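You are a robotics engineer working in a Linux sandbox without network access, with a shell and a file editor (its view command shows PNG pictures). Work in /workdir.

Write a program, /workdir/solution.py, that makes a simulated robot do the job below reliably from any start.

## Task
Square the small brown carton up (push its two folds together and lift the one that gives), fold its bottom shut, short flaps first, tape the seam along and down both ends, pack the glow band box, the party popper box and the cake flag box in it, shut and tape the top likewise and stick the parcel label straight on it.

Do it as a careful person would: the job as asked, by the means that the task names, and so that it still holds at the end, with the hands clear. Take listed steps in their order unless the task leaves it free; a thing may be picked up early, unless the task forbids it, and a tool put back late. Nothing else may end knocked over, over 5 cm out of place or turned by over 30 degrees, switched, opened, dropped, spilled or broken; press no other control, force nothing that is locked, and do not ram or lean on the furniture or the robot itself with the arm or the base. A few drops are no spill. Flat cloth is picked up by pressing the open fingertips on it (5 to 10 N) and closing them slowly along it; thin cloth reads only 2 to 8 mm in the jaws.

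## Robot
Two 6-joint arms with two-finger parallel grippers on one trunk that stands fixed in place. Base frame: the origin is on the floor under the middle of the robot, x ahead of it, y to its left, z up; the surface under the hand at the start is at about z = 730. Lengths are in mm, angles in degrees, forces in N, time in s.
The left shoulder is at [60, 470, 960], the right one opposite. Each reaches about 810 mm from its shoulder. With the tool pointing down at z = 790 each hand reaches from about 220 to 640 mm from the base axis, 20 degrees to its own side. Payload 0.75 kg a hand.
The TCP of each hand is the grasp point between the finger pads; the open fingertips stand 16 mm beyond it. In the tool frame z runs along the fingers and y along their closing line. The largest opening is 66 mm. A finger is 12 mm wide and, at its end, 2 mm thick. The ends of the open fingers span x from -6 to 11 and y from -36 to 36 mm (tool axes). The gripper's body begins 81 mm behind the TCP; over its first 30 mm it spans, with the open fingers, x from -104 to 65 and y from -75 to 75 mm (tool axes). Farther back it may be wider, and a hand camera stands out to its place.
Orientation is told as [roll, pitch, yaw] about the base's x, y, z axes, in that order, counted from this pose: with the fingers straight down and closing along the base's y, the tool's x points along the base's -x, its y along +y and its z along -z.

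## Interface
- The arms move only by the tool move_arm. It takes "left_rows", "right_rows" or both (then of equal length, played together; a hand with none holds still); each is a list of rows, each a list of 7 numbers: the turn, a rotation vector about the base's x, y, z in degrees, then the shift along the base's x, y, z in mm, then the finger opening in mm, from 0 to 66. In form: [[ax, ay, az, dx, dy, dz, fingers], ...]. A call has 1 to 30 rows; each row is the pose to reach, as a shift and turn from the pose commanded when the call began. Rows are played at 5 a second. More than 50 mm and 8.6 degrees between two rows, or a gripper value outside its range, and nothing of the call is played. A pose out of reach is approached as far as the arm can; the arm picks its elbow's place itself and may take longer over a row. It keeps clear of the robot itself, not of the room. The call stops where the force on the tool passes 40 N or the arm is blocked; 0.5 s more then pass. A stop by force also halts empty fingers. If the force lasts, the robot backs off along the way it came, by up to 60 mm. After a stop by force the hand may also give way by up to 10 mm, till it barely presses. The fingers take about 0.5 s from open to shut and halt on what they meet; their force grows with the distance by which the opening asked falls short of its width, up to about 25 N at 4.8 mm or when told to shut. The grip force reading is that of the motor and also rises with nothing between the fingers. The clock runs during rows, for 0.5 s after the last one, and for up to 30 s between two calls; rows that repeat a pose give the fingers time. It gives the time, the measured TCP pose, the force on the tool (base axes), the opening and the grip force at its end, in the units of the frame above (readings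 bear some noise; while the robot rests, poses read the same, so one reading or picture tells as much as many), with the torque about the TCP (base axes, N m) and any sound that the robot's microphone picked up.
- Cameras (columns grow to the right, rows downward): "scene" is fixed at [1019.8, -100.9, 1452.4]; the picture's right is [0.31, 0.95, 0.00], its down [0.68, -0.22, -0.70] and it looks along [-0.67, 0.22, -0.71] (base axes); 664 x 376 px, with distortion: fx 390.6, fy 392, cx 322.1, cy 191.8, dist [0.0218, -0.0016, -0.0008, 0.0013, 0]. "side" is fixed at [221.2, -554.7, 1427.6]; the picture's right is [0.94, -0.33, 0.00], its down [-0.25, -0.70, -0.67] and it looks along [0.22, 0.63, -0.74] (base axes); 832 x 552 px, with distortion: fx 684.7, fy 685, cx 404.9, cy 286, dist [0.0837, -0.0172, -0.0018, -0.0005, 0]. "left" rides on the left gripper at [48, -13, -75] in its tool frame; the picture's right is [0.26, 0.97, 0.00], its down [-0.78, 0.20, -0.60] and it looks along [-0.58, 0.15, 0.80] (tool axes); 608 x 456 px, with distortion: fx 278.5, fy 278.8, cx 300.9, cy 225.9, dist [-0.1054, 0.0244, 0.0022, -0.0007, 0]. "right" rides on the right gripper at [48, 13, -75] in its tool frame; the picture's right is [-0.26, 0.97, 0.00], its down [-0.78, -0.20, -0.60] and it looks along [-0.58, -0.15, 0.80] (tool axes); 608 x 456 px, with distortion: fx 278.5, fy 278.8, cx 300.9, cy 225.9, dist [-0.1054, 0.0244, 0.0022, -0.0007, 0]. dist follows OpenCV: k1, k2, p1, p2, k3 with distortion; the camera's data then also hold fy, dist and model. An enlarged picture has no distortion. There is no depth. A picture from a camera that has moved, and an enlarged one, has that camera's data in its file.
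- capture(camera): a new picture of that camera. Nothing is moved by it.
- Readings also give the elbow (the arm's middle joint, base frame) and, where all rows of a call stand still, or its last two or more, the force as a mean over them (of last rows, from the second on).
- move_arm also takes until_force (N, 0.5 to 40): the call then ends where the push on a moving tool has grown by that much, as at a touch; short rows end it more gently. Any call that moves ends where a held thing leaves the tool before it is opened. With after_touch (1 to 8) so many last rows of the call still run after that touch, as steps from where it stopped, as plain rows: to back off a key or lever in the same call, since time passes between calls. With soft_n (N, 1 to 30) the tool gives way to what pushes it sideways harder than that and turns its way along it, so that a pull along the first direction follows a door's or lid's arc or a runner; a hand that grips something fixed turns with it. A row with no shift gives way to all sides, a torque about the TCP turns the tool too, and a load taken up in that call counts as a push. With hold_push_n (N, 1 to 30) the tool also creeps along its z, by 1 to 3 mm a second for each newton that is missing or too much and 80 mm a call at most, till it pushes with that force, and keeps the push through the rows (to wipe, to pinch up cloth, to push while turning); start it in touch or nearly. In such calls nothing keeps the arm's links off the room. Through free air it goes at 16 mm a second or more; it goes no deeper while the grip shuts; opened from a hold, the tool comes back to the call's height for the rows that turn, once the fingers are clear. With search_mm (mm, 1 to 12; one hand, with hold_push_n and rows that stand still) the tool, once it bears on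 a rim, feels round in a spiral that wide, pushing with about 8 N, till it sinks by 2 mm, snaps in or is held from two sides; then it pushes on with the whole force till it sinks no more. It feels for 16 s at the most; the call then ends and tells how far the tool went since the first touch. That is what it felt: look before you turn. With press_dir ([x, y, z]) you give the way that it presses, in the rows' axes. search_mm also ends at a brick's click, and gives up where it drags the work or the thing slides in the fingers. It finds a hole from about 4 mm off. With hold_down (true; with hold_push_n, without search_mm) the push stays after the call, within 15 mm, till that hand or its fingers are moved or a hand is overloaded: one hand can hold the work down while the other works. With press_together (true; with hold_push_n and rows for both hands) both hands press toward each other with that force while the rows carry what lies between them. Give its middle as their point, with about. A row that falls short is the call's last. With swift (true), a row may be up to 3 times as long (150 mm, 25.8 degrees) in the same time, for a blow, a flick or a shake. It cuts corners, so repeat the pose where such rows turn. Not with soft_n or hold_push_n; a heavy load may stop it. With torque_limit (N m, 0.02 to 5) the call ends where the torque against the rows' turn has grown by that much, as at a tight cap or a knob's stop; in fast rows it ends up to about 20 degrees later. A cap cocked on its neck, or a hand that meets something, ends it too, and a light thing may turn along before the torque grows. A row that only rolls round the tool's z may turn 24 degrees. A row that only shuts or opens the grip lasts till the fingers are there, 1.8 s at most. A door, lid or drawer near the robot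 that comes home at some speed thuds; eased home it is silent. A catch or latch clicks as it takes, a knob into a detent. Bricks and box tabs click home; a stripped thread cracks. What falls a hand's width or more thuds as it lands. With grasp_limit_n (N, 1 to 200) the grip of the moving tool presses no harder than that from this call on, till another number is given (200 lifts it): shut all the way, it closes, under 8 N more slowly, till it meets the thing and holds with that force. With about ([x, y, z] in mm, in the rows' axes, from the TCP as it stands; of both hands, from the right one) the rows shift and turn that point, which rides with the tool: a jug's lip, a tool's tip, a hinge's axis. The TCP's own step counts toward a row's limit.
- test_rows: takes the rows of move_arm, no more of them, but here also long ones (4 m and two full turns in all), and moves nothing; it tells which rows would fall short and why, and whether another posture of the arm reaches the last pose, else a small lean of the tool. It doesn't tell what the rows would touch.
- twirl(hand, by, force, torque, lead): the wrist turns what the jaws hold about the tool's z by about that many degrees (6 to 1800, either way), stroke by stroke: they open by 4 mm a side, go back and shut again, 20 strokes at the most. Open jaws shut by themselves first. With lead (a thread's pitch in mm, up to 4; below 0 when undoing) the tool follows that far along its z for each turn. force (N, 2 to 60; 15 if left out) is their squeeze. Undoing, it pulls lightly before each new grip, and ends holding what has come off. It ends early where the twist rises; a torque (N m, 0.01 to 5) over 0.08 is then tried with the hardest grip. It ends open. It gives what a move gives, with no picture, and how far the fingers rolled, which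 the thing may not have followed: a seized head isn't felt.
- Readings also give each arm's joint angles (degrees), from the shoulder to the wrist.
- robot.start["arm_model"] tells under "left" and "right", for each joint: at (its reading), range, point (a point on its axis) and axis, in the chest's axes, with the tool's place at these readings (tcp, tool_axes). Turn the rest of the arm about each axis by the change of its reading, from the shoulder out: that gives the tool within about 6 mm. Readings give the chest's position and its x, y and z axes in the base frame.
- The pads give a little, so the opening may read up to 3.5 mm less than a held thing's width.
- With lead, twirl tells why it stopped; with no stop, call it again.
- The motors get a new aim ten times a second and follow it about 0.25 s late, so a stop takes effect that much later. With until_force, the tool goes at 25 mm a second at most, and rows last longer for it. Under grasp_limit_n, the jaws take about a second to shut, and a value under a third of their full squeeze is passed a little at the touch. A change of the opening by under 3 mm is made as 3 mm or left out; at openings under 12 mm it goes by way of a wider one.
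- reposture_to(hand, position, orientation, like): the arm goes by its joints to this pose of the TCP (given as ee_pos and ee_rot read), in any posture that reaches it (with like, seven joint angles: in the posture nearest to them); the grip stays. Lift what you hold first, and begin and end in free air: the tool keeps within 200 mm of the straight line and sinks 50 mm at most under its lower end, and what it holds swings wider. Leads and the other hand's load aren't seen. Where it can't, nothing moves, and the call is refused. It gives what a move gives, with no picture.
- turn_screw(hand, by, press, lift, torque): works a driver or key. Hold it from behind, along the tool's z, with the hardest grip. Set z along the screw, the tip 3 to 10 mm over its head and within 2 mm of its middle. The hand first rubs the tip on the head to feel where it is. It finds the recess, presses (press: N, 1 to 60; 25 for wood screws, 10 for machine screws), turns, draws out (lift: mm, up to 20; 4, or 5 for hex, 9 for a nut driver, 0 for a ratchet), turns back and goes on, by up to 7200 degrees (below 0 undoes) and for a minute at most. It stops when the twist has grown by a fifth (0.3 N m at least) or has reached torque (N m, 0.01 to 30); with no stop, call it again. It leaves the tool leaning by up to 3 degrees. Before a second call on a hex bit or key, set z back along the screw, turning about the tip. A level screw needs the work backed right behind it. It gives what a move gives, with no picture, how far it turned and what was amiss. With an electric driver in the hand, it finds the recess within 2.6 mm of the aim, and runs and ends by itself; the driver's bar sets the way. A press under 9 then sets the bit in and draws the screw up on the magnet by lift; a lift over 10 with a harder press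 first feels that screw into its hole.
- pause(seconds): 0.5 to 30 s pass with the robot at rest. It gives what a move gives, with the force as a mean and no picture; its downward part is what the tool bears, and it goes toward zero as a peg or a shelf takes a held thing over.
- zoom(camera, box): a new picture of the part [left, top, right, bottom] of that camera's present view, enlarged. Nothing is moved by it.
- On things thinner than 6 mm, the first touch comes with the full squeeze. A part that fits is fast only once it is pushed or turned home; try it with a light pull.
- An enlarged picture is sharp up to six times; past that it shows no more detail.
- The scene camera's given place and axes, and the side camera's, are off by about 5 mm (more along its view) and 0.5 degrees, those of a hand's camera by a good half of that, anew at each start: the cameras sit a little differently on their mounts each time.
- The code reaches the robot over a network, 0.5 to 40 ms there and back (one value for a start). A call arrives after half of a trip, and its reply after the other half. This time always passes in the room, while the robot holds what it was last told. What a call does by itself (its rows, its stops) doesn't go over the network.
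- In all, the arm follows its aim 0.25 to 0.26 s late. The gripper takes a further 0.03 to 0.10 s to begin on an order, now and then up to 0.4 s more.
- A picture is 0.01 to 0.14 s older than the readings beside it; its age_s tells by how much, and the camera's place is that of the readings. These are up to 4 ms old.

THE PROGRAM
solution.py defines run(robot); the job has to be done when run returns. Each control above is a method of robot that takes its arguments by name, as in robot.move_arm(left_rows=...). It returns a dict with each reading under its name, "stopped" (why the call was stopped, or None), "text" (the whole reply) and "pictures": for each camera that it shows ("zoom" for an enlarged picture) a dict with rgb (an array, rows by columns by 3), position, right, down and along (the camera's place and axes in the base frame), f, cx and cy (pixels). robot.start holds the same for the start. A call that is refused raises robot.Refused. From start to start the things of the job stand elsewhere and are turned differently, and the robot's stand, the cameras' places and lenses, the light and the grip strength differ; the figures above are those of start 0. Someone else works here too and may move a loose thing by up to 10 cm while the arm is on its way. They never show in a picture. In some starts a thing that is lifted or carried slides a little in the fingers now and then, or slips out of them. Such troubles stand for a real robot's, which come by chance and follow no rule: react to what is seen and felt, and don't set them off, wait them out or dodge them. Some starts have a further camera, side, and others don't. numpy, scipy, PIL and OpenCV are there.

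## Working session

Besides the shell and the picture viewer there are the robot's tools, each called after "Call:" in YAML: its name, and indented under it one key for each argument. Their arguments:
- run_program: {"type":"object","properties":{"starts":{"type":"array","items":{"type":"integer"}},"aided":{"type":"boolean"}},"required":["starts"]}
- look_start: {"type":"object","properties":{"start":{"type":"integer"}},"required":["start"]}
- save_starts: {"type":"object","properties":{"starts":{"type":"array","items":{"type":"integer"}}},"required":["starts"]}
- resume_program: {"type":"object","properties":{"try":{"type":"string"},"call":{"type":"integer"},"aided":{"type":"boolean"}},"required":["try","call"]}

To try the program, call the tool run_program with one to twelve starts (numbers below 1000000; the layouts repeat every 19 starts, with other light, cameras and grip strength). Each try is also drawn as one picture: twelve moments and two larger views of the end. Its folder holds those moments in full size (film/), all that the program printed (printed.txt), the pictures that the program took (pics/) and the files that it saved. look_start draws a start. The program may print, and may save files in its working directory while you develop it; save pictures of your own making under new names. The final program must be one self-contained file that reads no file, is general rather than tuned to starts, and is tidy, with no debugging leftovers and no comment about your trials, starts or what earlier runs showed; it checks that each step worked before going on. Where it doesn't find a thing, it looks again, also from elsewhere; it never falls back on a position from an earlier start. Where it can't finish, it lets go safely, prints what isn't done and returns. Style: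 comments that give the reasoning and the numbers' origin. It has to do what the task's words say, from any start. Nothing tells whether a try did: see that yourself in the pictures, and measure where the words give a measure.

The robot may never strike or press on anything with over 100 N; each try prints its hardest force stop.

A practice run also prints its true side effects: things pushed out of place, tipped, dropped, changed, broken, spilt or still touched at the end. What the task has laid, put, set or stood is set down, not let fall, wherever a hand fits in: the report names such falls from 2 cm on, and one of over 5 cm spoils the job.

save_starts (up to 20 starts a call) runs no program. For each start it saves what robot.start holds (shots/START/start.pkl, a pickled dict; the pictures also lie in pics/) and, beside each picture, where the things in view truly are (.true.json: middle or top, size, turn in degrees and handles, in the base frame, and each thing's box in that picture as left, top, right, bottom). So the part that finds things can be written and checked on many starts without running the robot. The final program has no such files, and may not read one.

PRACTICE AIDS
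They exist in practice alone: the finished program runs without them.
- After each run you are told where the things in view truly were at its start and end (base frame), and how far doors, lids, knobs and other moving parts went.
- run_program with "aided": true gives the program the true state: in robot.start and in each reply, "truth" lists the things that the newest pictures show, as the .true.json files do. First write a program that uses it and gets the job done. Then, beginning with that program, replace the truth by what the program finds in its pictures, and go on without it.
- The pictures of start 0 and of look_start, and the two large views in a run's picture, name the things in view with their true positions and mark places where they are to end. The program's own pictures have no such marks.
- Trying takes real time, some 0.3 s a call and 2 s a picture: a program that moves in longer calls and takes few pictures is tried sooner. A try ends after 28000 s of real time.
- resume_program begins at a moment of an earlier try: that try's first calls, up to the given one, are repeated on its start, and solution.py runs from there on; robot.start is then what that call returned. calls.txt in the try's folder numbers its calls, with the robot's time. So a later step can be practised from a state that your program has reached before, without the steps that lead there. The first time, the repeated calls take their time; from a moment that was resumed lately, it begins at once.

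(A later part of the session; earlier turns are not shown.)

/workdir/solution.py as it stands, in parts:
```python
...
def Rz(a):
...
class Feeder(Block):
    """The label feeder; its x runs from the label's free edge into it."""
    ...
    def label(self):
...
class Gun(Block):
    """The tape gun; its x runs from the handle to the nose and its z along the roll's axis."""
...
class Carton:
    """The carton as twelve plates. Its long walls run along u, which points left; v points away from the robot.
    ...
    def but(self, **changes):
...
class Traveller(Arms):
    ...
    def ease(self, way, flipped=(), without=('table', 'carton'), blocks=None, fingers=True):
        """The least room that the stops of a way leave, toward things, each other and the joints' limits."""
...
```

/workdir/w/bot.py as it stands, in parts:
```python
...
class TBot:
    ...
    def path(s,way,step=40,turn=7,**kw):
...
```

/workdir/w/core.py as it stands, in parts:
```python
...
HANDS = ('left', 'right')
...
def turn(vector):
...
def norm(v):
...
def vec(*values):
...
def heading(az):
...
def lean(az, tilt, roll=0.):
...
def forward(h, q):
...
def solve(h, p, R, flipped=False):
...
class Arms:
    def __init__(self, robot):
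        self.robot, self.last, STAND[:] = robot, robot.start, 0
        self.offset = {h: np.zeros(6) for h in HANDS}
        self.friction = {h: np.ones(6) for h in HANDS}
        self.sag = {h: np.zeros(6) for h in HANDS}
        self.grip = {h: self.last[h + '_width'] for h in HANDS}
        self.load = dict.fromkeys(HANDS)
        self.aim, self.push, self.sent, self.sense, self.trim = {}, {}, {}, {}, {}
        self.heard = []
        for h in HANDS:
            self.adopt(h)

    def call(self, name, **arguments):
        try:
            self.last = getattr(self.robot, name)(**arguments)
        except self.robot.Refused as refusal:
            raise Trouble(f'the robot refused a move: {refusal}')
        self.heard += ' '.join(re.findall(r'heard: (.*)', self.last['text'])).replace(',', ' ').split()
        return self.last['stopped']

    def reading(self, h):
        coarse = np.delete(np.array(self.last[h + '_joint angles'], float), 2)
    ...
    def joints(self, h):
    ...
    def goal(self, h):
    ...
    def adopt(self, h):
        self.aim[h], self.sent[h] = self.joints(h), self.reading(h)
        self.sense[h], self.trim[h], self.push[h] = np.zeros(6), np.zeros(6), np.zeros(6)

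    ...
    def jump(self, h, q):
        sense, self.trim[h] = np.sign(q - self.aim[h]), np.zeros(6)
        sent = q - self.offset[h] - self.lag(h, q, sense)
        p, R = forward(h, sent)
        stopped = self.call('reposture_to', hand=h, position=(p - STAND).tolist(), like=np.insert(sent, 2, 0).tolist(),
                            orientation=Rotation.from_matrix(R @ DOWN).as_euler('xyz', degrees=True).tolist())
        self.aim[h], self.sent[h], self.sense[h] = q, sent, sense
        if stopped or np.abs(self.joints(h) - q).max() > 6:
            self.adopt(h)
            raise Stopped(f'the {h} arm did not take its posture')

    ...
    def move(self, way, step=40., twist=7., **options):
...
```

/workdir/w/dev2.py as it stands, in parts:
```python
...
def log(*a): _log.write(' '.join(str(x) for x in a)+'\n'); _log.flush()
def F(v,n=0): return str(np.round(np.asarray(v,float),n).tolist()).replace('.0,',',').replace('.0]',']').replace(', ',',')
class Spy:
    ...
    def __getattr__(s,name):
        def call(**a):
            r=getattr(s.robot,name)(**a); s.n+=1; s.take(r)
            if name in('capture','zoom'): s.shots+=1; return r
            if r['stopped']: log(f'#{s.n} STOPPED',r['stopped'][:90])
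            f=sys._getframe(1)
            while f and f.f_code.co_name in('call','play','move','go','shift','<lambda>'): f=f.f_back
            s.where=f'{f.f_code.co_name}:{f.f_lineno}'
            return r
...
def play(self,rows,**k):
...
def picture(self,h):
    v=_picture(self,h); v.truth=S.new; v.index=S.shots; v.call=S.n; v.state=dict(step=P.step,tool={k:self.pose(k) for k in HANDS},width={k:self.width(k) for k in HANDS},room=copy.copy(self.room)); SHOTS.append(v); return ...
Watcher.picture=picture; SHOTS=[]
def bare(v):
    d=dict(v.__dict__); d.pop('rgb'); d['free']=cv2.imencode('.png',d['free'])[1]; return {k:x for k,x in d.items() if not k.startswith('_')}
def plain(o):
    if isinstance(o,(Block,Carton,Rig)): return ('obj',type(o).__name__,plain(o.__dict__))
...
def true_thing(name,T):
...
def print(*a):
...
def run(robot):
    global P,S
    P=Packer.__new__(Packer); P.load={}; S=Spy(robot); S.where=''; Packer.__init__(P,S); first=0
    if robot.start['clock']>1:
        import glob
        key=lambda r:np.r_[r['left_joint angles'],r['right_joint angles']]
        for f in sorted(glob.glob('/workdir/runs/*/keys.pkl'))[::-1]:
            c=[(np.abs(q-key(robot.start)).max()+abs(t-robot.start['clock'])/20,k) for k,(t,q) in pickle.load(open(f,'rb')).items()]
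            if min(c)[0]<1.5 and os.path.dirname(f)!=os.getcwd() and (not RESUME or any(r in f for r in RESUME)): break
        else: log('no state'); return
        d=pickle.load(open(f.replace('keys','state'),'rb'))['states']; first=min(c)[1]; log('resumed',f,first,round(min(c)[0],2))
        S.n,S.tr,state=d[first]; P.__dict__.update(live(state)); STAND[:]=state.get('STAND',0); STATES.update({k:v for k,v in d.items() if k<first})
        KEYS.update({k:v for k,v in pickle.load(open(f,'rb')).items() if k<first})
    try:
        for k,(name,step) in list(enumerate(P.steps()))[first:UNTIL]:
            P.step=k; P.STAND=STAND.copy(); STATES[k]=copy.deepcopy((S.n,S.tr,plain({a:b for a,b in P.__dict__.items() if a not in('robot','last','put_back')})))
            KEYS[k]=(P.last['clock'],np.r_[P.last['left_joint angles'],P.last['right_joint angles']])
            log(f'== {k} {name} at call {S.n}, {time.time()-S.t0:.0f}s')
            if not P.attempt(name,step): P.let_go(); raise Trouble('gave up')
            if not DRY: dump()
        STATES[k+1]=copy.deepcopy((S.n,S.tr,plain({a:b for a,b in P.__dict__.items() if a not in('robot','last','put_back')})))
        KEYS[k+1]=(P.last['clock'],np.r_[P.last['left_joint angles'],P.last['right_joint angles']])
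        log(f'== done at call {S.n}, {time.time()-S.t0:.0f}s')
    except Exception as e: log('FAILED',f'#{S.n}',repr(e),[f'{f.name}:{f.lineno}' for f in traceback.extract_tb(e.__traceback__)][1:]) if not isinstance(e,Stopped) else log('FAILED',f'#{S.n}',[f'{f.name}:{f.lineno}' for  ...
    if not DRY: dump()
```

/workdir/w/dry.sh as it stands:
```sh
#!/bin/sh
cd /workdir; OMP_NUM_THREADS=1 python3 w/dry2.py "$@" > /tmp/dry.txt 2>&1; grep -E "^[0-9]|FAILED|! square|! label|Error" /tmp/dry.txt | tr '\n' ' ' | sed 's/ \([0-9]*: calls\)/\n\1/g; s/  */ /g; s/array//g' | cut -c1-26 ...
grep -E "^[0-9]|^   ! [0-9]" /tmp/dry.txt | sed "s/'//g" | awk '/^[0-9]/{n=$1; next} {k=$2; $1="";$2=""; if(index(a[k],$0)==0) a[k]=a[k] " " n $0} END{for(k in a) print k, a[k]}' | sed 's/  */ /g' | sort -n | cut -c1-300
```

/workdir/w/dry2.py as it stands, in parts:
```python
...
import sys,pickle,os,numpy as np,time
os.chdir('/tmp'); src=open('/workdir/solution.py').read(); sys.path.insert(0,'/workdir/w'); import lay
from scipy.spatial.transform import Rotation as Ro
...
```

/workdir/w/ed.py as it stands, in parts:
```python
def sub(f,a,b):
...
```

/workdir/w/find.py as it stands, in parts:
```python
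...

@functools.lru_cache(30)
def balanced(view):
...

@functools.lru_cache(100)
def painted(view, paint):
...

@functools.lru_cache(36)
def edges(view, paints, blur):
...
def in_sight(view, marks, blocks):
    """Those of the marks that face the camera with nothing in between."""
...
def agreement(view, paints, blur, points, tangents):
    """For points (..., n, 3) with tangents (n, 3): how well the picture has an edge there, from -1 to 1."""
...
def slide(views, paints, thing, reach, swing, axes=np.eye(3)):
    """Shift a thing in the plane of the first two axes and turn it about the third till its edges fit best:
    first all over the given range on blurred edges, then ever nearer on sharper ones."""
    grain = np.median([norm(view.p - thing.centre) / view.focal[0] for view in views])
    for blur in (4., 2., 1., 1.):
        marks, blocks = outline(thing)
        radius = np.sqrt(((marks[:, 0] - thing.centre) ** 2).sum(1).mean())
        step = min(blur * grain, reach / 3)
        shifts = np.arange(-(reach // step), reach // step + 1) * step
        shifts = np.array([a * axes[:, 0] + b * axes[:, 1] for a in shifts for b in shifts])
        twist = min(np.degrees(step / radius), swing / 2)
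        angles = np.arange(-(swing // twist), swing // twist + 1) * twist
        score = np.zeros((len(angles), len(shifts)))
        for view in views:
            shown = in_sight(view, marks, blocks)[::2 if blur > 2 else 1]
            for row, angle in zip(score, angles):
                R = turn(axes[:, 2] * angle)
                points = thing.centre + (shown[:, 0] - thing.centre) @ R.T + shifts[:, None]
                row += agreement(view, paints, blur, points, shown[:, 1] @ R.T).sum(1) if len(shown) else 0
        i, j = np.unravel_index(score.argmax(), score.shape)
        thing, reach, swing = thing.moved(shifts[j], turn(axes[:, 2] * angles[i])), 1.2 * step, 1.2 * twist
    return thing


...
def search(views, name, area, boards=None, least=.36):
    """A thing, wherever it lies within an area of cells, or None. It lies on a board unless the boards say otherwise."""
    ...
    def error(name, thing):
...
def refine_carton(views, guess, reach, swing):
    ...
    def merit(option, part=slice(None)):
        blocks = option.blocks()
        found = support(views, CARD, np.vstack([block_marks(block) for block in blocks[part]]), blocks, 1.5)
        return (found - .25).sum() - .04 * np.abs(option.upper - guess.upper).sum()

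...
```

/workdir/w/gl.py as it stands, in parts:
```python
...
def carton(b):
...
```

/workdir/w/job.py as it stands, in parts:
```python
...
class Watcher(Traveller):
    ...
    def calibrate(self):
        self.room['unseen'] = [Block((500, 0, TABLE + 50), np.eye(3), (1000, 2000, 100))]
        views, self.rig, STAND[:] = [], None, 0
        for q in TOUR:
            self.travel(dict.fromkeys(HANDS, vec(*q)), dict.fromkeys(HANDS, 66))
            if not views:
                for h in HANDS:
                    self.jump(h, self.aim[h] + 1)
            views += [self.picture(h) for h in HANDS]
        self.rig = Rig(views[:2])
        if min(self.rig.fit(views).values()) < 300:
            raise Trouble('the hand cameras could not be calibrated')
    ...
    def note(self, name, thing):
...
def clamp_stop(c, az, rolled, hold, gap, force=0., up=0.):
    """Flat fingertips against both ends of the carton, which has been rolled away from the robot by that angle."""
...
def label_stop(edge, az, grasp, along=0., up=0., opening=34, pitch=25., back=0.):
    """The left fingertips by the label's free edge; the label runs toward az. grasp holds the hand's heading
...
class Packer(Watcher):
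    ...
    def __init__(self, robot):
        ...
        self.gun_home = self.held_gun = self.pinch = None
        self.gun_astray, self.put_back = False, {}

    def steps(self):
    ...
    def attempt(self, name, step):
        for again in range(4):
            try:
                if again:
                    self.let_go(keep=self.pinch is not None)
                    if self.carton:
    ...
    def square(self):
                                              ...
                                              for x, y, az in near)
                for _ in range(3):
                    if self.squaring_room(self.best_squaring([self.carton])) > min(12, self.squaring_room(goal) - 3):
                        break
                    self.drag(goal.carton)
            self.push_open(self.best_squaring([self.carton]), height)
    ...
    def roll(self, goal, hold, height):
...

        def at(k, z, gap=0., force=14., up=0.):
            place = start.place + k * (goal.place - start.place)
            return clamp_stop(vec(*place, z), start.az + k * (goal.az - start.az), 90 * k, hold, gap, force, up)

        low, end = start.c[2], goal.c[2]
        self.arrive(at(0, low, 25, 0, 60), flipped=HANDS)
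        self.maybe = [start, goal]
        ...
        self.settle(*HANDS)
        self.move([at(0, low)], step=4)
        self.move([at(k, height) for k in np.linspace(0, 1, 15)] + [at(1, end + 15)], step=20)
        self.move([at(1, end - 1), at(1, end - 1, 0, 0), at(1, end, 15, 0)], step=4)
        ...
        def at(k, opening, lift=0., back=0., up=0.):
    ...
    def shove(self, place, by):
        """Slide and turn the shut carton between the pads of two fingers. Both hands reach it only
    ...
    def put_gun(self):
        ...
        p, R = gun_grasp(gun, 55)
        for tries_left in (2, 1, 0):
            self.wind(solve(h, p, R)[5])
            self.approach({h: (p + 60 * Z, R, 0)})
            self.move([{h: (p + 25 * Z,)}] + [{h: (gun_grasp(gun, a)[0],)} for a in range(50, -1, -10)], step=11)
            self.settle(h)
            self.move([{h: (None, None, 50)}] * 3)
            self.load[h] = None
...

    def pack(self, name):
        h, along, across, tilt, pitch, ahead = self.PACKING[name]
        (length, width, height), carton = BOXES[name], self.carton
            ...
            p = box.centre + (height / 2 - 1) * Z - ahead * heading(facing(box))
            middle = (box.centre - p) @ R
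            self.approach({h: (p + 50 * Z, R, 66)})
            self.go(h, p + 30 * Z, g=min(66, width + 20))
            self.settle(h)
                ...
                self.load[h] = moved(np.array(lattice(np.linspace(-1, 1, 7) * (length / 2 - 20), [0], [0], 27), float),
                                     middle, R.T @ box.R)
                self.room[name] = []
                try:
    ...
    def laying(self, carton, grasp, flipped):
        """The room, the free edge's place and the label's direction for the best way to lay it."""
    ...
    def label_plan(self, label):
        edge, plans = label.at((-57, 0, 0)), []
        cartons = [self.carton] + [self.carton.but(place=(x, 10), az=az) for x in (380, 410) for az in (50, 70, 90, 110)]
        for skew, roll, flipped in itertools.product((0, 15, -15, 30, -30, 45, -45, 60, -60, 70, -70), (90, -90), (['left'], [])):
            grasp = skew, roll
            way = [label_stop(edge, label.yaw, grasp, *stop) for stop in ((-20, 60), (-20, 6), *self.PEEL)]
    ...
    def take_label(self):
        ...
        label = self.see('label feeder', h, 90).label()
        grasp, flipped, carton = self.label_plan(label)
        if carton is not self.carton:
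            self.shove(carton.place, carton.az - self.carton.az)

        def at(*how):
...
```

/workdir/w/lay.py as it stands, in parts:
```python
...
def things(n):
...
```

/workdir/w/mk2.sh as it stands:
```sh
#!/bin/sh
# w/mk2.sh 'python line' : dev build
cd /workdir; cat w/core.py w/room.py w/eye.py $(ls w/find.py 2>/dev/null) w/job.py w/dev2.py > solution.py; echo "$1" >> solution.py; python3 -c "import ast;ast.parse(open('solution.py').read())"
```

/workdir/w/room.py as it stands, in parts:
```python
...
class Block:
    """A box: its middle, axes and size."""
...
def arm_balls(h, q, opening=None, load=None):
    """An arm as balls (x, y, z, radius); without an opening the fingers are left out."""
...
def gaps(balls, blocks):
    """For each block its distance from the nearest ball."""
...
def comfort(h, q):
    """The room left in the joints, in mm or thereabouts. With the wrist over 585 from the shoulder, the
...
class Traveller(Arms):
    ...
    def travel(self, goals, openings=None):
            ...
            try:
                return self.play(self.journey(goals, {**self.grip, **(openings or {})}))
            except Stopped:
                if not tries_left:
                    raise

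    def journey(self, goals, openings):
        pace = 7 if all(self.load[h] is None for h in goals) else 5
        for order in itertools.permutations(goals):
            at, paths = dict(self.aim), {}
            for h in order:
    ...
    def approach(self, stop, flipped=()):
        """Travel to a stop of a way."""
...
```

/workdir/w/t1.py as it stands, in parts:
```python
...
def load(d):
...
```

```bash
cd /workdir; python3 - <<'E'
exec(open('w/vz.py').read())
q=vec(-5.1, 1.48, 153.1, 28.93, 34.97, -131.68); p,R=forward('left',q); print(p)
st=[Block((28, 0, 800), np.eye(3), (300, 1240, 66))]
for z in (800,790,780,770,765):
    for dx in (0,10):
        qq=solve('left',vec(240.5+dx,431,z),R); b=arm_balls('left',qq,66); g=np.array([gaps(x[None],st)[0] for x in b]); print(z,dx,round(g.min(),1),g.argmin(),F(b[g.argmin()]),end=' | ')
    print()
# true pick poses in all layouts
import json
for s in range(19):
    T={}
    for f in glob.glob(f'shots/{s}/pics/*.true.json'):
        d=json.load(open(f)); d=d if isinstance(d,list) else d.get('things',d)
        for t in d: T[t['name']]=t
    out=[]
    for name,(h,along,across,tilt,pitch,ahead) in Packer.PACKING.items():
        t=T.get(name)
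        if not t: continue
        gs=[]
        for az in (t['yaw'],t['yaw']+180):
            R=lean(az,pitch); p=vec(*t['centre'])+(t['size'][2]/2-1)*Z-ahead*heading(az); q=solve(h,p,R)
            gs.append('-' if q is None else f"{gaps(arm_balls(h,q,66),st)[0]:.0f}/c{comfort(h,q):.0f}/r{q[5]:.0f}")
        out.append(f"{name[:4]} x{t['centre'][0]:.0f} "+' '.join(gs))
    print(s,' | '.join(out))
E
```

```text
[240.5  430.52 796.59]
800 0 12.8 36 [200,438,835,9] | 800 10 22.8 36 [210,438,835,9] | 
790 0 12.8 36 [200,438,825,9] | 790 10 22.8 36 [210,438,825,9] | 
780 0 11.1 7 [190,479,858,16] | 780 10 16.7 7 [200,479,858,16] | 
770 0 2.6 7 [190,479,848,16] | 770 10 10.0 7 [200,479,848,16] | 
765 0 -1.0 7 [190,479,843,16] | 765 10 7.6 7 [200,479,843,16] | 
0 glow x407 143/c51/r51 153/c62/r-149 | part x438 184/c68/r-79 186/c70/r105 | cake x353 102/c53/r-124 95/c79/r140
1 glow x433 168/c53/r49 178/c61/r-150 | part x421 169/c64/r-73 168/c68/r112 | cake x336 79/c44/r-122 84/c75/r145
2 glow x548 269/c49/r123 283/c65/r-75 | part x390 137/c57/r-79 138/c59/r107 | cake x305 53/c45/r-132 49/c71/r145
3 glow x325 63/c32/r48 79/c42/r-156 | part x394 138/c60/r-82 144/c61/r103 | cake x310 66/c50/r-131 46/c70/r142
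4 glow x302 42/c36/r65 62/c72/r-146 | part x323 67/c45/r-89 77/c45/r99 | cake x241 9/c46/r-146 -5/c54/r149
5 glow x329 67/c41/r58 83/c66/r-148 | part x448 195/c75/r109 194/c72/r-75 | cake x533 259/c46/r123 280/c70/r-103
6 glow x448 191/c86/r118 195/c70/r-89 | part x474 221/c82/r111 221/c80/r-72 | cake x559 244/c28/r122 283/c60/r-99
7 glow x350 87/c44/r55 101/c65/r-148 | part x360 109/c53/r-69 109/c57/r117 | cake x275 22/c34/r-130 22/c54/r152
8 glow x516 264/c66/r129 257/c77/r-71 | part x360 109/c53/r-69 109/c57/r117 | cake x275 22/c34/r-130 22/c54/r152
9 glow x338 75/c42/r54 90/c62/r-149 | part x470 219/c78/r98 212/c77/r-86 | cake x554 260/c45/r115 281/c54/r-108
10 glow x312 51/c38/r72 69/c71/r-142 | part x321 72/c46/r-60 70/c52/r126 | cake x236 -5/c23/r-136 -4/c32/r159
11 glow x411 147/c33/r23 157/c6/r-168 | part x422 170/c67/r-65 167/c71/r119 | cake x338 79/c38/r-115 88/c66/r148
12 glow x364 100/c47/r61 113/c77/r-144 | part x386 129/c57/r-85 136/c59/r101 | cake x303 60/c51/r-134 38/c66/r142
13 glow x378 115/c48/r52 126/c61/r-150 | part x416 165/c64/r-64 160/c68/r120 | cake x331 68/c35/r-117 85/c60/r150
14 glow x343 81/c37/r53 95/c55/r-152 | part x361 104/c52/r-88 113/c53/r99 | cake x278 38/c50/r-140 12/c60/r145
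15 glow x487 231/c75/r120 234/c79/r-83 | part x362 108/c52/r-79 112/c54/r108 | cake x277 30/c42/r-136 18/c65/r148
16 glow x347 84/c40/r58 98/c66/r-148 | part x469 217/c82/r106 213/c79/r-77 | cake x553 246/c32/r119 281/c56/r-102
17 glow x354 91/c47/r59 104/c73/r-146 | part x369 119/c53/r-67 115/c57/r119 | cake x284 24/c32/r-130 38/c51/r153
18 glow x372 109/c40/r47 121/c48/r-154 | part x440 189/c68/r-68 183/c72/r117 | cake x357 92/c41/r-116 112/c70/r147
```

```bash
cd /workdir; cp w/core.py w/room.py w/find.py w/job.py w/dev2.py w/bak/; cat w/ed.py; python3 - <<'E'
import sys; sys.path.insert(0,'/workdir/w')
from ed import sub, span
sub('core.py',"""        self.heard += ' '.join(re.findall(r'heard: (.*)', self.last['text'])).replace(',', ' ').split()
        return self.last['stopped']
""","""        self.heard += ' '.join(re.findall(r'heard: (.*)', self.last['text'])).replace(',', ' ').split()
        short = re.search(r'\\w+ hand out of reach.*', self.last['text'])
        return self.last['stopped'] or short and short.group()
""")
sub('core.py',"""        self.aim, self.push, self.sent, self.sense, self.trim = {}, {}, {}, {}, {}
""","""        self.aim, self.push, self.sent, self.sense, self.trim, self.unsure = {}, {}, {}, {}, {}, {}
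""")
sub('core.py',"""        self.aim[h], self.sent[h] = self.joints(h), self.reading(h)
""","""        self.aim[h], self.sent[h], self.unsure[h] = self.joints(h), self.reading(h), True
""")
sub('core.py',"""        sense, self.trim[h] = np.sign(q - self.aim[h]), np.zeros(6)
        sent =""","""        sense, self.trim[h] = np.clip(self.sense[h] + (q - self.aim[h]) / .05, -1, 1), np.zeros(6)
        sent =""")
sub('core.py',"""        self.aim[h], self.sent[h], self.sense[h] = q, sent, sense
""","""        self.aim[h], self.sent[h], self.sense[h], self.unsure[h] = q, sent, sense, False
""")
sub('room.py',"""                return self.play(self.journey(goals, {**self.grip, **(openings or {})}))
            except Stopped:
                if not tries_left:
                    raise
""","""                self.play(self.journey(goals, {**self.grip, **(openings or {})}))
                break
            except Stopped:
                if not tries_left:
                    raise
        for h, q in goals.items():
            if self.unsure[h] or norm(self.error(h)) > 12:
                self.jump(h, q)
""")
sub('job.py',"""            if not views:
                for h in HANDS:
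                    self.jump(h, self.aim[h] + 1)
""","")
sub('job.py',"""        def at(k, z, gap=0., force=14., up=0.):
            place = start.place + k * (goal.place - start.place)
            return clamp_stop(vec(*place, z), start.az + k * (goal.az - start.az), 90 * k, hold, gap, force, up)

        low, end = start.c[2], goal.c[2]
""","""        def at(k, z, gap=0., force=16. + 2 * self.again, up=0.):
            place = start.place + k * (goal.place - start.place)
            return clamp_stop(vec(*place, z), start.az + k * (goal.az - start.az), 90 * k, hold, gap - slack, force, up)

        low, end, slack = start.c[2], goal.c[2], 0.
""")
sub('job.py',"""        self.move([at(0, low)], step=4)
""","""        for _ in range(3):
            self.move([at(0, low)], step=4)
            slack += np.clip((self.error('right') - self.error('left')) @ start.u / 2, -1, 2.5)
""")
sub('job.py',"""        for again in range(4):
            try:
                if again:
""","""        for self.again in range(4):
            try:
                if self.again:
""")
sub('job.py',"""        self.gun_astray, self.put_back = False, {}
""","""        self.gun_astray, self.put_back, self.again = False, {}, 0
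""")
sub('job.py',"""            middle = (box.centre - p) @ R
            self.approach({h: (p + 50 * Z, R, 66)})
""","""            middle, along_box = (box.centre - p) @ R, R.T @ box.R
            R = self.off_the_stand(h, p, R)
            self.approach({h: (p + 50 * Z, R, 66)})
""")
sub('job.py',"""                                     middle, R.T @ box.R)
""","""                                     middle, along_box)
""")
sub('job.py',"""    def pack(self, name):
""","""    def off_the_stand(self, h, p, R):
        \"\"\"The tool, leant away from the robot as far as it takes to reach a place next to its stand. The robot
        keeps 12 mm off the stand by its own readings. A light box tips by that much as the jaws close.\"\"\"
        axis = np.cross(R[:, 1], Z)
        for away in range(0, 21, 4):
            leant = turn(away * np.sign(axis[1]) * axis) @ R
            q = solve(h, p, leant)
            if q is None or gaps(np.vstack([arm_balls(h, o, 66) for o in (q, q - self.offset[h])]), self.room['stand']) > 17 + 4 * self.again:
                break
        return leant

    def pack(self, name):
""")
sub('find.py',"- .04 * np.abs(option.upper - guess.upper).sum()","- np.abs(option.upper - guess.upper) @ (.25, .04, .25, .04)")
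sub('find.py',"@functools.lru_cache(30)","@functools.lru_cache(10)")
sub('find.py',"@functools.lru_cache(100)","@functools.lru_cache(60)")
sub('find.py',"@functools.lru_cache(36)","@functools.lru_cache(24)")
sub('find.py',"""            shown = in_sight(view, marks, blocks)[::2 if blur > 2 else 1]
            for row, angle in zip(score, angles):
                R = turn(axes[:, 2] * angle)
                points = thing.centre + (shown[:, 0] - thing.centre) @ R.T + shifts[:, None]
                row += agreement(view, paints, blur, points, shown[:, 1] @ R.T).sum(1) if len(shown) else 0
""","""            shown = in_sight(view, marks, blocks)[::2 if blur > 2 else 1]
            for (row, angle), first in itertools.product(zip(score, angles), range(0, len(shown), 64)):
                R, some = turn(axes[:, 2] * angle), shown[first:first + 64]
                points = thing.centre + (some[:, 0] - thing.centre) @ R.T + shifts[:, None]
                row += agreement(view, paints, blur, points, some[:, 1] @ R.T).sum(1)
""")
sub('dev2.py',"SHOTS.append(v); return v","SHOTS.append(v)\n    for k in range(26*0,len(SHOTS)-(40 if P.step==0 else 14)):\n        if not isinstance(SHOTS[k],dict): SHOTS[k]=bare(SHOTS[k])\n    return v")
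sub('dev2.py',"def bare(v):\n","def bare(v):\n    if isinstance(v,dict): return v\n")
sub('dev2.py',"            if r['stopped']: log(f'#{s.n} STOPPED',r['stopped'][:90])\n","            if r['stopped']: log(f'#{s.n} STOPPED',r['stopped'][:90])\n            if 'out of reach' in r['text']: log(f'#{s.n} STOPPED short',re.search(r'\\w+ hand out of reach.*',r['text']).group()[:170])\n            if name=='reposture_to' and P.__dict__.get('step',0): log(f'#{s.n} jump',a['hand'])\n")
sub('dev2.py',"log(f'== {k} {name} at call {S.n}, {time.time()-S.t0:.0f}s')","log(f'== {k} {name} at call {S.n}, {time.time()-S.t0:.0f}s',__import__('resource').getrusage(0).ru_maxrss//1024,'MB')")
E
w/mk2.sh pass; cat w/dry2.py | head -60
```

```text
def sub(f,a,b):
    f='/workdir/w/'+f; s=open(f).read(); assert s.count(a)==1,(a,s.count(a)); open(f,'w').write(s.replace(a,b))
def span(f,a,b,new):
    f='/workdir/w/'+f; s=open(f).read(); assert s.count(a)==1,(a,s.count(a)); i=s.index(a); j=s.index(b,i+1) if b else len(s); open(f,'w').write(s[:i]+new+s[j:])
"""kinematic dry run: python3 w/dry2.py [-v] starts..."""
import sys,pickle,os,numpy as np,time
os.chdir('/tmp'); src=open('/workdir/solution.py').read(); sys.path.insert(0,'/workdir/w'); import lay
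from scipy.spatial.transform import Rotation as Ro
def dry(n,verbose):
    G={}; exec(compile(src,'solution.py','exec'),G); G['DRY']=True; G['DRY_OTHERS']=[G['Block']((335 if n in(5,6,9,16,7,10) else 410,640,760),np.eye(3),(220,220,60)),G['Block']((670,0,760),np.eye(3),(100,400,60))]; G['RESUME']=None; G['UNTIL']=99; out=[]; HANDS=G['HANDS']
    G['log']=lambda *a:(print(*a) if verbose else out.append(' '.join(map(str,a))) if a[0] in('FAILED','!') else None)
    G['Rig'].fit=lambda s,v:dict(left=999,right=999); G['Arms'].gauge=lambda s:None; G['View'].hide=lambda s,b:None
    class R:
        class Refused(Exception): pass
        def __init__(s):
            s.start=pickle.load(open(f'/workdir/shots/{n}/start.pkl','rb')); s.start['truth']=[dict(t) for t in lay.things(n).values()]
            s.q={h:np.delete(np.array(s.start[h+'_joint angles'],float),2) for h in HANDS}; s.rows=0; s.w=dict(left=66,right=66)
        def rep(s):
            r=dict(s.start,stopped=None,text='heard: rip, rip',truth=[])
            for h,q in s.q.items():
                p,T=G['forward'](h,q); r.update({h+'_ee_pos':p,h+'_ee_rot':Ro.from_matrix(T@G['DOWN']).as_euler('xyz',degrees=True),h+'_joint angles':np.insert(q,2,0),h+'_width':s.w[h]})
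            return r
        def move_arm(s,**k): s.rows+=len(k.get('left_rows') or k['right_rows'])+2.5; return s.rep()
        def reposture_to(s,hand,like,**k): s.q[hand]=np.delete(like,2); return s.rep()
        def capture(s,camera):
            pic=dict(s.start['pictures'][camera]); q0=np.delete(np.array(s.start[camera+'_joint angles'],float),2); p0,R0=G['forward'](camera,q0); p,R=G['forward'](camera,s.q[camera])
            pic['position']=p+R@R0.T@(pic['position']-p0)
            for a in('right','down','along'): pic[a]=R@R0.T@pic[a]
            return dict(pictures={camera:pic},truth=[])
    r=R(); A=G['Arms']; play=A.play; seen={}
    def p2(self,rows,**k):
        f=sys._getframe(1)
        while f.f_code.co_name in('play','move','go','shift','travel','approach','arrive','watch','settle'): f=f.f_back
        tag=f'{self.step}:{f.f_code.co_name}:{f.f_lineno}'; worst={}
        for x in rows:
            Bs={h:G['arm_balls'](h,x[h][0] if h in x else self.aim[h],x[h][1] if h in x else self.grip[h],self.load[h]) for h in HANDS}
            D={'hands':G['apart'](Bs['left'],Bs['right'])}
            for h in x:
                q=x[h][0]; D[h[0]+' q4']=abs(q[4])-4; D[h[0]+' joints']=G['margin'](q)*2; D[h[0]+' reach']=590-G['norm'](G['links'](h,q)[1]-G['shoulder'](h))
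                for name,bl in self.room.items():
                    own=name in('table','carton') or self.step>0 and f.f_code.co_name in('pack','take_gun','put_gun','take_label','drag') and (name in self.steps()[self.step][0] or 'gun' in name and 'gun' in f.f_code.co_name or name=='label feeder' and f.f_code.co_name=='take_label' or 'board' in name and f.f_code.co_name=='pack')
                    if bl and not own: D[h[0]+' '+name]=G['gaps'](Bs[h],bl).min()
            for a,d in D.items(): worst[a]=min(worst.get(a,1e9),d)
        bad={a:round(d) for a,d in worst.items() if d<8}
        if bad: G['log']('!',tag,bad)
        for h in rows[0]:
            r.q[h]=rows[-1][h][0]-self.offset[h]; g=rows[-1][h][1]; st=self.steps()[self.step][0]
            r.w[h]=max(g,22 if 'tap' in st and h=='right' else next((v[1] for a,v in G['BOXES'].items() if a in st),0))
        return play(self,rows,**k)
    A.play=p2; t=time.time(); lp=G['Packer'].label_plan
    def lp2(self,l): x=lp(self,l); G['log']('!','label',x[0],x[1],G['tell'](x[2])[:18],self.laying(x[2],x[0],x[1])[::2]); return x
    G['Packer'].label_plan=lp2; po=G['Packer'].push_open
    def po2(self,plan,h): G['log']('!','square',G['tell'](plan.carton)[:22],plan.slide,round(self.squaring_room(plan))); return po(self,plan,h)
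    G['Packer'].push_open=po2
    G['run'](r); return f'{n}: calls {G["S"].n} pics {G["S"].shots} robot {r.rows/5:.0f}s cpu {time.time()-t:.0f}s\n   '+'\n   '.join(out)
if __name__=='__main__':
    v='-v' in sys.argv; ns=[int(a) for a in sys.argv[1:] if a!='-v'] or range(19)
    from multiprocessing import Pool
    for s in Pool(2).starmap(dry,[(n,v) for n in ns]): print(s)
```

```bash
cd /workdir; w/dry.sh 4 10 9 16 6 5 7 14
```

```text
4: calls 573 pics 153 robot 1018s cpu 10s ! square [396,10] az 105.0 sh 2 100 14 ! label (0, 90) ['left'] [350,0] az 84.0 sh (15, np.float64(264.0))
10: calls 574 pics 153 robot 1017s cpu 10s ! square [364,5] az 102.0 sh 2 100 14 ! label (0, 90) ['left'] [350,0] az 84.0 sh (15, np.float64(264.0))
9: calls 580 pics 157 robot 1029s cpu 11s ! square [388,50] az 72.0 sh 2 100 12 ! label (60, -90) [] [380,10] az 50.0 s (5.974355870759837, 230)
16: calls 553 pics 149 robot 976s cpu 12s ! square [444,5] az 84.0 sh 2 [ 100 12 ! label (45, -90) [] [350,0] az 84.0 sh (np.float64(1.6323124312859054), np.float64(264.0)) FAILED #553 Trouble('there is no free way for the arms') ['attempt:1486', 'print:2260',
6: calls 576 pics 157 robot 1000s cpu 10s ! square [412,20] az 72.0 sh 2 100 6 ! label (45, 90) [] [380,10] az 70.0 s (15, 250)
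5: calls 582 pics 157 robot 1038s cpu 10s ! square [460,25] az 93.0 sh 2 100 9 ! label (45, 90) [] [380,10] az 70.0 s (15, 250)
7: calls 574 pics 153 robot 1019s cpu 10s ! square [356,35] az 90.0 sh 2 100 5 ! label (0, 90) ['left'] [350,0] az 84.0 sh (15, np.float64(264.0))
14: calls 573 pics 153 robot 1015s cpu 10s ! square [348,40] az 93.0 sh 2 100 20 ! label (0, 90) ['left'] [350,0] az 84.0 sh (15, np.float64(264.0)) 

0:calibrate:1228 4: {r reach: -6} 6: {r reach: 2}
1:pinch_folds:1554 6: {l party popper box: 5, l label feeder: 5, r tape gun board: 3} 5: {r tape gun: 7, r tape gun board: 7} 7: {l party popper box: 2, l label feeder: 3, l order board: 8, r glow band box: 2}
1:pinch_folds:1558 6: {l party popper box: 5, l label feeder: 5, r tape gun board: 5} 6: {l party popper box: 5, l label feeder: 5} 7: {l party popper box: 1, l label feeder: 3, l order board: 7, r glow band box: 3} 7: {l party popper box: 1, l label feeder: 3, l order board: 7}
1:pinch_folds:1560 6: {l party popper box: 5, l label feeder: 5} 7: {l party popper box: 1, l label feeder: 3, l order board: 7}
1:pinch_folds:1565 6: {l party popper box: 4, l label feeder: 5} 7: {l party popper box: 1, l label feeder: 3, l order board: 7}
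1:push_open:1585 9: {l order board: 7} 16: {l order board: 4} 6: {l party popper box: 4, l label feeder: 5} 6: {l order board: 5} 5: {l order board: 3} 7: {l party popper box: 1, l label feeder: 3, l order board: 7} 7: {l party popper box: 6} 7: {l order board: 2}
1:push_open:1588 9: {l party popper box: 7, l order board: 6} 16: {l party popper box: 2, l order board: 6} 6: {l party popper box: 4, l order board: 6} 5: {l party popper box: 0, l order board: 6} 7: {l party popper box: -9, l order board: 6}
1:push_open:1592 16: {l reach: 4}
7:strip:1899 4: {r joints: 7}
8:roll:1614 4: {l label feeder: 4} 10: {l label feeder: 1}
8:set_upright:1652 4: {l reach: 1}
11:pack:1961 4: {l label feeder: 7} 10: {l label feeder: 6}
11:pack:1987 4: {l reach: 6}
11:pack:1992 4: {l reach: 6}
16:shove:1675 4: {l q4: 7} 4: {r q4: 6}
```

```bash
cd /workdir; sed -n 1610,1617p solution.py; cat > w/t32.py <<'E'
exec(open('w/vz.py').read()); sys.path.insert(0,'/workdir/w'); import lay
class Rb:
    def __init__(s,n): s.start=pickle.load(open(f'/workdir/shots/{n}/start.pkl','rb'))
def packer(n):
    P=Packer(Rb(n)); T=lay.things(n); P.note('carton',Carton((350,0),84.,lower=90.,upper=(90,)*4,taped=True))
    g=true_thing('party popper box',T); f=true_thing('label feeder',T) or Feeder(vec(*g.at((0,141,0))[:2],776.5),g.R@Rz(90))
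    P.note('label feeder',f); P.note('order board',Block(vec(*g.at((0,40,0))[:2],734.5),g.R,(160,340,9)))
    g=true_thing('glow band box',T); P.note('tape gun',true_thing('tape gun',T) or Gun(vec(*g.at((59.5,-120,0))[:2],768),g.R))
    P.room['other things']=[Block((335 if n in(5,6,9,16,7,10) else 410,640,760),np.eye(3),(220,220,60)),Block((670,0,760),np.eye(3),(100,400,60))]
    return P
if __name__=='__main__':
  for n in (9,16):
    P=packer(n); label=P.things['label feeder'].label(); edge=label.at((-57,0,0)); print(n,F(edge),label.yaw)
    for skew,roll,fl in itertools.product((30,45,52,60,70,-30,-45,-60,-70),(90,-90),(['left'],[])):
        way=[label_stop(edge,label.yaw,(skew,roll),*s) for s in((-20,60),(-20,6),*P.PEEL)]; room=min(P.ease(way,fl,('label feeder',)),15)
        if room>0 and min(solve('left',*s['left'][:2])[4] for s in way)>14:
            o=sorted([(round(P.laying(c,(skew,roll),fl)[0]),x,y,az) for x in(350,380,410) for y in(-20,10,40) for az in(45,60,75,90,110,130) for c in[P.carton.but(place=(x,y),az=az)]],reverse=True)
            print('  ',skew,roll,fl,round(room),o[:7])
E
python3 w/t32.py
```

```text
        for _ in range(3):
            self.move([at(0, low)], step=4)
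            slack += np.clip((self.error('right') - self.error('left')) @ start.u / 2, -1, 2.5)
        self.move([at(k, height) for k in np.linspace(0, 1, 15)] + [at(1, end + 15)], step=20)
        self.move([at(1, end - 1), at(1, end - 1, 0, 0), at(1, end, 15, 0)], step=4)
        self.move([at(1, end, 35, 0, 30), at(1, end, 45, 0, 110)])
        self.see_turned(goal)

9 [413,365,814] 170.0
   60 90 [] 4 [(15, 380, -20, 45), (15, 350, 10, 45), (15, 350, -20, 45), (14, 410, -20, 75), (9, 410, -20, 45), (7, 410, -20, 60), (5, 410, 10, 75)]
   60 -90 [] 9 [(15, 410, -20, 75), (15, 380, -20, 45), (15, 350, 10, 45), (15, 350, -20, 45), (9, 410, -20, 45), (7, 410, -20, 60), (5, 410, 10, 75)]
   70 -90 [] 15 [(15, 380, -20, 45), (15, 350, 10, 45), (15, 350, -20, 45), (9, 410, -20, 45), (4, 380, 10, 45), (-2, 380, -20, 60), (-4, 410, -20, 75)]
16 [412,320,814] 174.0
   45 90 [] 4 [(15, 410, -20, 60), (15, 380, -20, 60), (15, 380, -20, 45), (15, 350, 10, 60), (15, 350, 10, 45), (15, 350, -20, 60), (15, 350, -20, 45)]
   45 -90 [] 4 [(15, 410, 10, 90), (15, 410, -20, 90), (15, 410, -20, 60), (15, 380, 10, 90), (15, 380, -20, 90), (15, 380, -20, 60), (15, 380, -20, 45)]
   52 90 [] 15 [(15, 410, -20, 60), (15, 380, -20, 60), (15, 380, -20, 45), (15, 350, 10, 45), (15, 350, -20, 45), (14, 350, -20, 60), (12, 350, 10, 60)]
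   52 -90 [] 15 [(15, 410, -20, 60), (15, 380, -20, 60), (15, 380, -20, 45), (15, 350, 10, 60), (15, 350, 10, 45), (15, 350, -20, 60), (15, 350, -20, 45)]
   60 90 [] 15 [(15, 380, -20, 45), (15, 350, 10, 45), (15, 350, -20, 45), (14, 410, -20, 75), (9, 410, -20, 45), (7, 410, -20, 60), (5, 410, 10, 75)]
   60 -90 [] 15 [(15, 410, -20, 75), (15, 380, -20, 45), (15, 350, 10, 45), (15, 350, -20, 45), (9, 410, -20, 45), (7, 410, -20, 60), (5, 410, 10, 75)]
   70 90 [] 15 [(15, 380, -20, 45), (14, 350, -20, 45), (12, 350, 10, 45), (9, 410, -20, 45), (4, 380, 10, 45), (-2, 380, -20, 60), (-4, 410, -20, 75)]
   70 -90 [] 15 [(15, 380, -20, 45), (14, 350, -20, 45), (13, 350, 10, 45), (9, 410, -20, 45), (4, 380, 10, 45), (-2, 380, -20, 60), (-4, 410, -20, 75)]
```

```bash
cd /workdir; python3 - <<'E'
import sys; sys.path.insert(0,'/workdir/w')
from ed import sub, span
sub('job.py',"""        self.move([at(1, end - 1), at(1, end - 1, 0, 0), at(1, end, 15, 0)], step=4)
        self.move([at(1, end, 35, 0, 30), at(1, end, 45, 0, 110)])
""","""        self.move([at(1, end - 1), at(1, end - 1, 0, 0), at(1, end, 7 + slack, 0), at(1, end, 15, 0, 15)], step=4)
        self.move([at(1, end, 30, 0, 45), at(1, end, 45, 0, 110)])
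""")
sub('job.py',"""        cartons = [self.carton] + [self.carton.but(place=(x, 10), az=az) for x in (380, 410) for az in (50, 70, 90, 110)]
        for skew, roll, flipped in itertools.product((0, 15, -15, 30, -30, 45, -45, 60, -60, 70, -70), (90, -90), (['left'], [])):
""","""        cartons = [self.carton] + [self.carton.but(place=place, az=az) for place in ((365, -15), (380, 10), (410, -20))
                                   for az in (47, 60, 75, 90, 110)]
        skews = [side * skew for skew in (15, 30, 45, 52, 60, 70) for side in (1, -1)]
        for skew, roll, flipped in itertools.product([0] + skews, (90, -90), (['left'], [])):
""")
sub('job.py',"""        grasp, flipped, carton = self.label_plan(label)
        if carton is not self.carton:
            self.shove(carton.place, carton.az - self.carton.az)
""","""        for tries_left in (2, 1, 0):
            grasp, flipped, carton = self.label_plan(label)
            if carton is self.carton or not tries_left:
                break
            self.shove(carton.place, carton.az - self.carton.az)
""")
E
w/mk2.sh pass; w/dry.sh; sed -n '1652p;1592p;1987p' solution.py
```

```text
0: calls 574 pics 153 robot 1024s cpu 10s ! square [372,40] az 84.0 sh 2 120 20 ! label (0, 90) ['left'] [350,0] az 84.0 sh (15, np.float64(264.0))
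1: calls 563 pics 149 robot 1010s cpu 10s ! square [430,30] az 90.0 sh 2 100 13 ! label (0, 90) ['left'] [350,0] az 84.0 sh (15, np.float64(264.0))
2: calls 567 pics 153 robot 973s cpu 10s ! square [356,60] az 87.0 sh 2 120 19 ! label (0, 90) ['left'] [350,0] az 84.0 sh (15, np.float64(264.0))
3: calls 574 pics 153 robot 1016s cpu 10s ! square [348,25] az 87.0 sh 2 100 21 ! label (0, 90) ['left'] [350,0] az 84.0 sh (15, np.float64(264.0))
4: calls 573 pics 153 robot 1018s cpu 10s ! square [396,10] az 105.0 sh 2 100 14 ! label (0, 90) ['left'] [350,0] az 84.0 sh (15, np.float64(264.0))
5: calls 582 pics 157 robot 1038s cpu 11s ! square [460,25] az 93.0 sh 2 100 9 ! label (45, 90) [] [365,-15] az 60.0 (15, 240) ! label (45, 90) [] [365,-15] az 60.0 (15, np.float64(240.0))
6: calls 576 pics 157 robot 1001s cpu 11s ! square [412,20] az 72.0 sh 2 100 6 ! label (45, 90) [] [365,-15] az 60.0 (15, 240) ! label (45, 90) [] [365,-15] az 60.0 (15, np.float64(240.0))
7: calls 574 pics 153 robot 1020s cpu 10s ! square [356,35] az 90.0 sh 2 100 5 ! label (0, 90) ['left'] [350,0] az 84.0 sh (15, np.float64(264.0))
8: calls 568 pics 153 robot 971s cpu 10s ! square [388,30] az 108.0 sh 2 100 5 ! label (0, 90) ['left'] [350,0] az 84.0 sh (15, np.float64(264.0))
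9: calls 582 pics 157 robot 1033s cpu 12s ! square [388,50] az 72.0 sh 2 100 12 ! label (70, -90) [] [365,-15] az 47.0 (15, 227) ! label (70, -90) [] [365,-15] az 47.0 (15, np.float64(227.0))
10: calls 574 pics 153 robot 1018s cpu 10s ! square [364,5] az 102.0 sh 2 100 14 ! label (0, 90) ['left'] [350,0] az 84.0 sh (15, np.float64(264.0))
11: calls 560 pics 153 robot 954s cpu 10s ! square [380,-15] az 87.0 sh 2 100 20 ! label (0, 90) ['left'] [350,0] az 84.0 sh (15, np.float64(264.0))
12: calls 573 pics 153 robot 1016s cpu 10s ! square [380,45] az 96.0 sh 2 100 14 ! label (0, 90) ['left'] [350,0] az 84.0 sh (15, np.float64(264.0))
13: calls 574 pics 153 robot 1016s cpu 10s ! square [388,30] az 90.0 sh 2 100 7 ! label (0, 90) ['left'] [350,0] az 84.0 sh (15, np.float64(264.0))
14: calls 573 pics 153 robot 1016s cpu 10s ! square [348,40] az 93.0 sh 2 100 20 ! label (0, 90) ['left'] [350,0] az 84.0 sh (15, np.float64(264.0))
15: calls 567 pics 153 robot 975s cpu 10s ! square [364,50] az 105.0 sh 2 140 13 ! label (0, 90) ['left'] [350,0] az 84.0 sh (15, np.float64(264.0))
16: calls 582 pics 157 robot 1037s cpu 13s ! square [444,5] az 84.0 sh 2 [ 100 12 ! label (52, 90) [] [365,-15] az 60.0 (15, 240) ! label (52, 90) [] [365,-15] az 60.0 (15, np.float64(240.0))
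17: calls 574 pics 153 robot 1022s cpu 10s ! square [420,45] az 108.0 sh 2 140 17 ! label (0, 90) ['left'] [350,0] az 84.0 sh (15, np.float64(264.0))
18: calls 574 pics 153 robot 1019s cpu 10s ! square [372,20] az 84.0 sh 2 100 20 ! label (0, 90) ['left'] [350,0] az 84.0 sh (15, np.float64(264.0)) 

0:calibrate:1228 1: {r reach: -8} 4: {r reach: -6} 6: {r reach: 2} 17: {r reach: 5}
1:pinch_folds:1554 5: {r tape gun: 7, r tape gun board: 7} 6: {l party popper box: 5, l label feeder: 5, r tape gun board: 3} 7: {l party popper box: 2, l label feeder: 3, l order board: 8, r glow band box: 2} 8: {l party popper box: 6, r tape gun: 4, r tape gun board: 6} 13: {l order board: 6, r gl
1:pinch_folds:1558 6: {l party popper box: 5, l label feeder: 5, r tape gun board: 5} 6: {l party popper box: 5, l label feeder: 5} 7: {l party popper box: 1, l label feeder: 3, l order board: 7, r glow band box: 3} 7: {l party popper box: 1, l label feeder: 3, l order board: 7} 8: {l party popper b
1:pinch_folds:1560 6: {l party popper box: 5, l label feeder: 5} 7: {l party popper box: 1, l label feeder: 3, l order board: 7} 8: {l party popper box: 6} 13: {l party popper box: 8, l order board: 6}
1:pinch_folds:1565 6: {l party popper box: 4, l label feeder: 5} 7: {l party popper box: 1, l label feeder: 3, l order board: 7} 8: {l party popper box: 5} 13: {l party popper box: 8, l order board: 6}
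1:push_open:1585 5: {l order board: 3} 6: {l party popper box: 4, l label feeder: 5} 6: {l order board: 5} 7: {l party popper box: 1, l label feeder: 3, l order board: 7} 7: {l party popper box: 6} 7: {l order board: 2} 8: {l party popper box: 5} 9: {l order board: 7} 13: {l party popper box: 8, l o
1:push_open:1588 5: {l party popper box: 0, l order board: 6} 6: {l party popper box: 4, l order board: 6} 7: {l party popper box: -9, l order board: 6} 8: {l order board: 6} 9: {l party popper box: 7, l order board: 6} 13: {l party popper box: -4, l order board: 6} 16: {l party popper box: 2, l ord
1:push_open:1592 16: {l reach: 4}
2:roll:1608 8: {r tape gun: 1}
2:roll:1611 8: {r tape gun: 1}
7:strip:1899 0: {r joints: 7}
8:set_upright:1652 0: {l reach: 1}
11:pack:1961 0: {l label feeder: 7} 10: {l label feeder: 6}
11:pack:1987 0: {l reach: 6}
11:pack:1992 0: {l reach: 6}
16:shove:1675 0: {l q4: 7} 0: {r q4: 6}
18:shove:1675 5: {r q4: 7} 9: {r q4: 6}
18:shove:1676 5: {r q4: 6}
        self.move([plan.top(a, force) for a, force in ((130, 7), (120, 6), (110, 5), (100, 3), (92, 1))] + [plan.top(88, up=60)], step=8)
        self.move([at(1, 40, -1)] * 3 + [at(1, 40, up=50)], step=15)
        self.arrive(at(clear, 185))
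```

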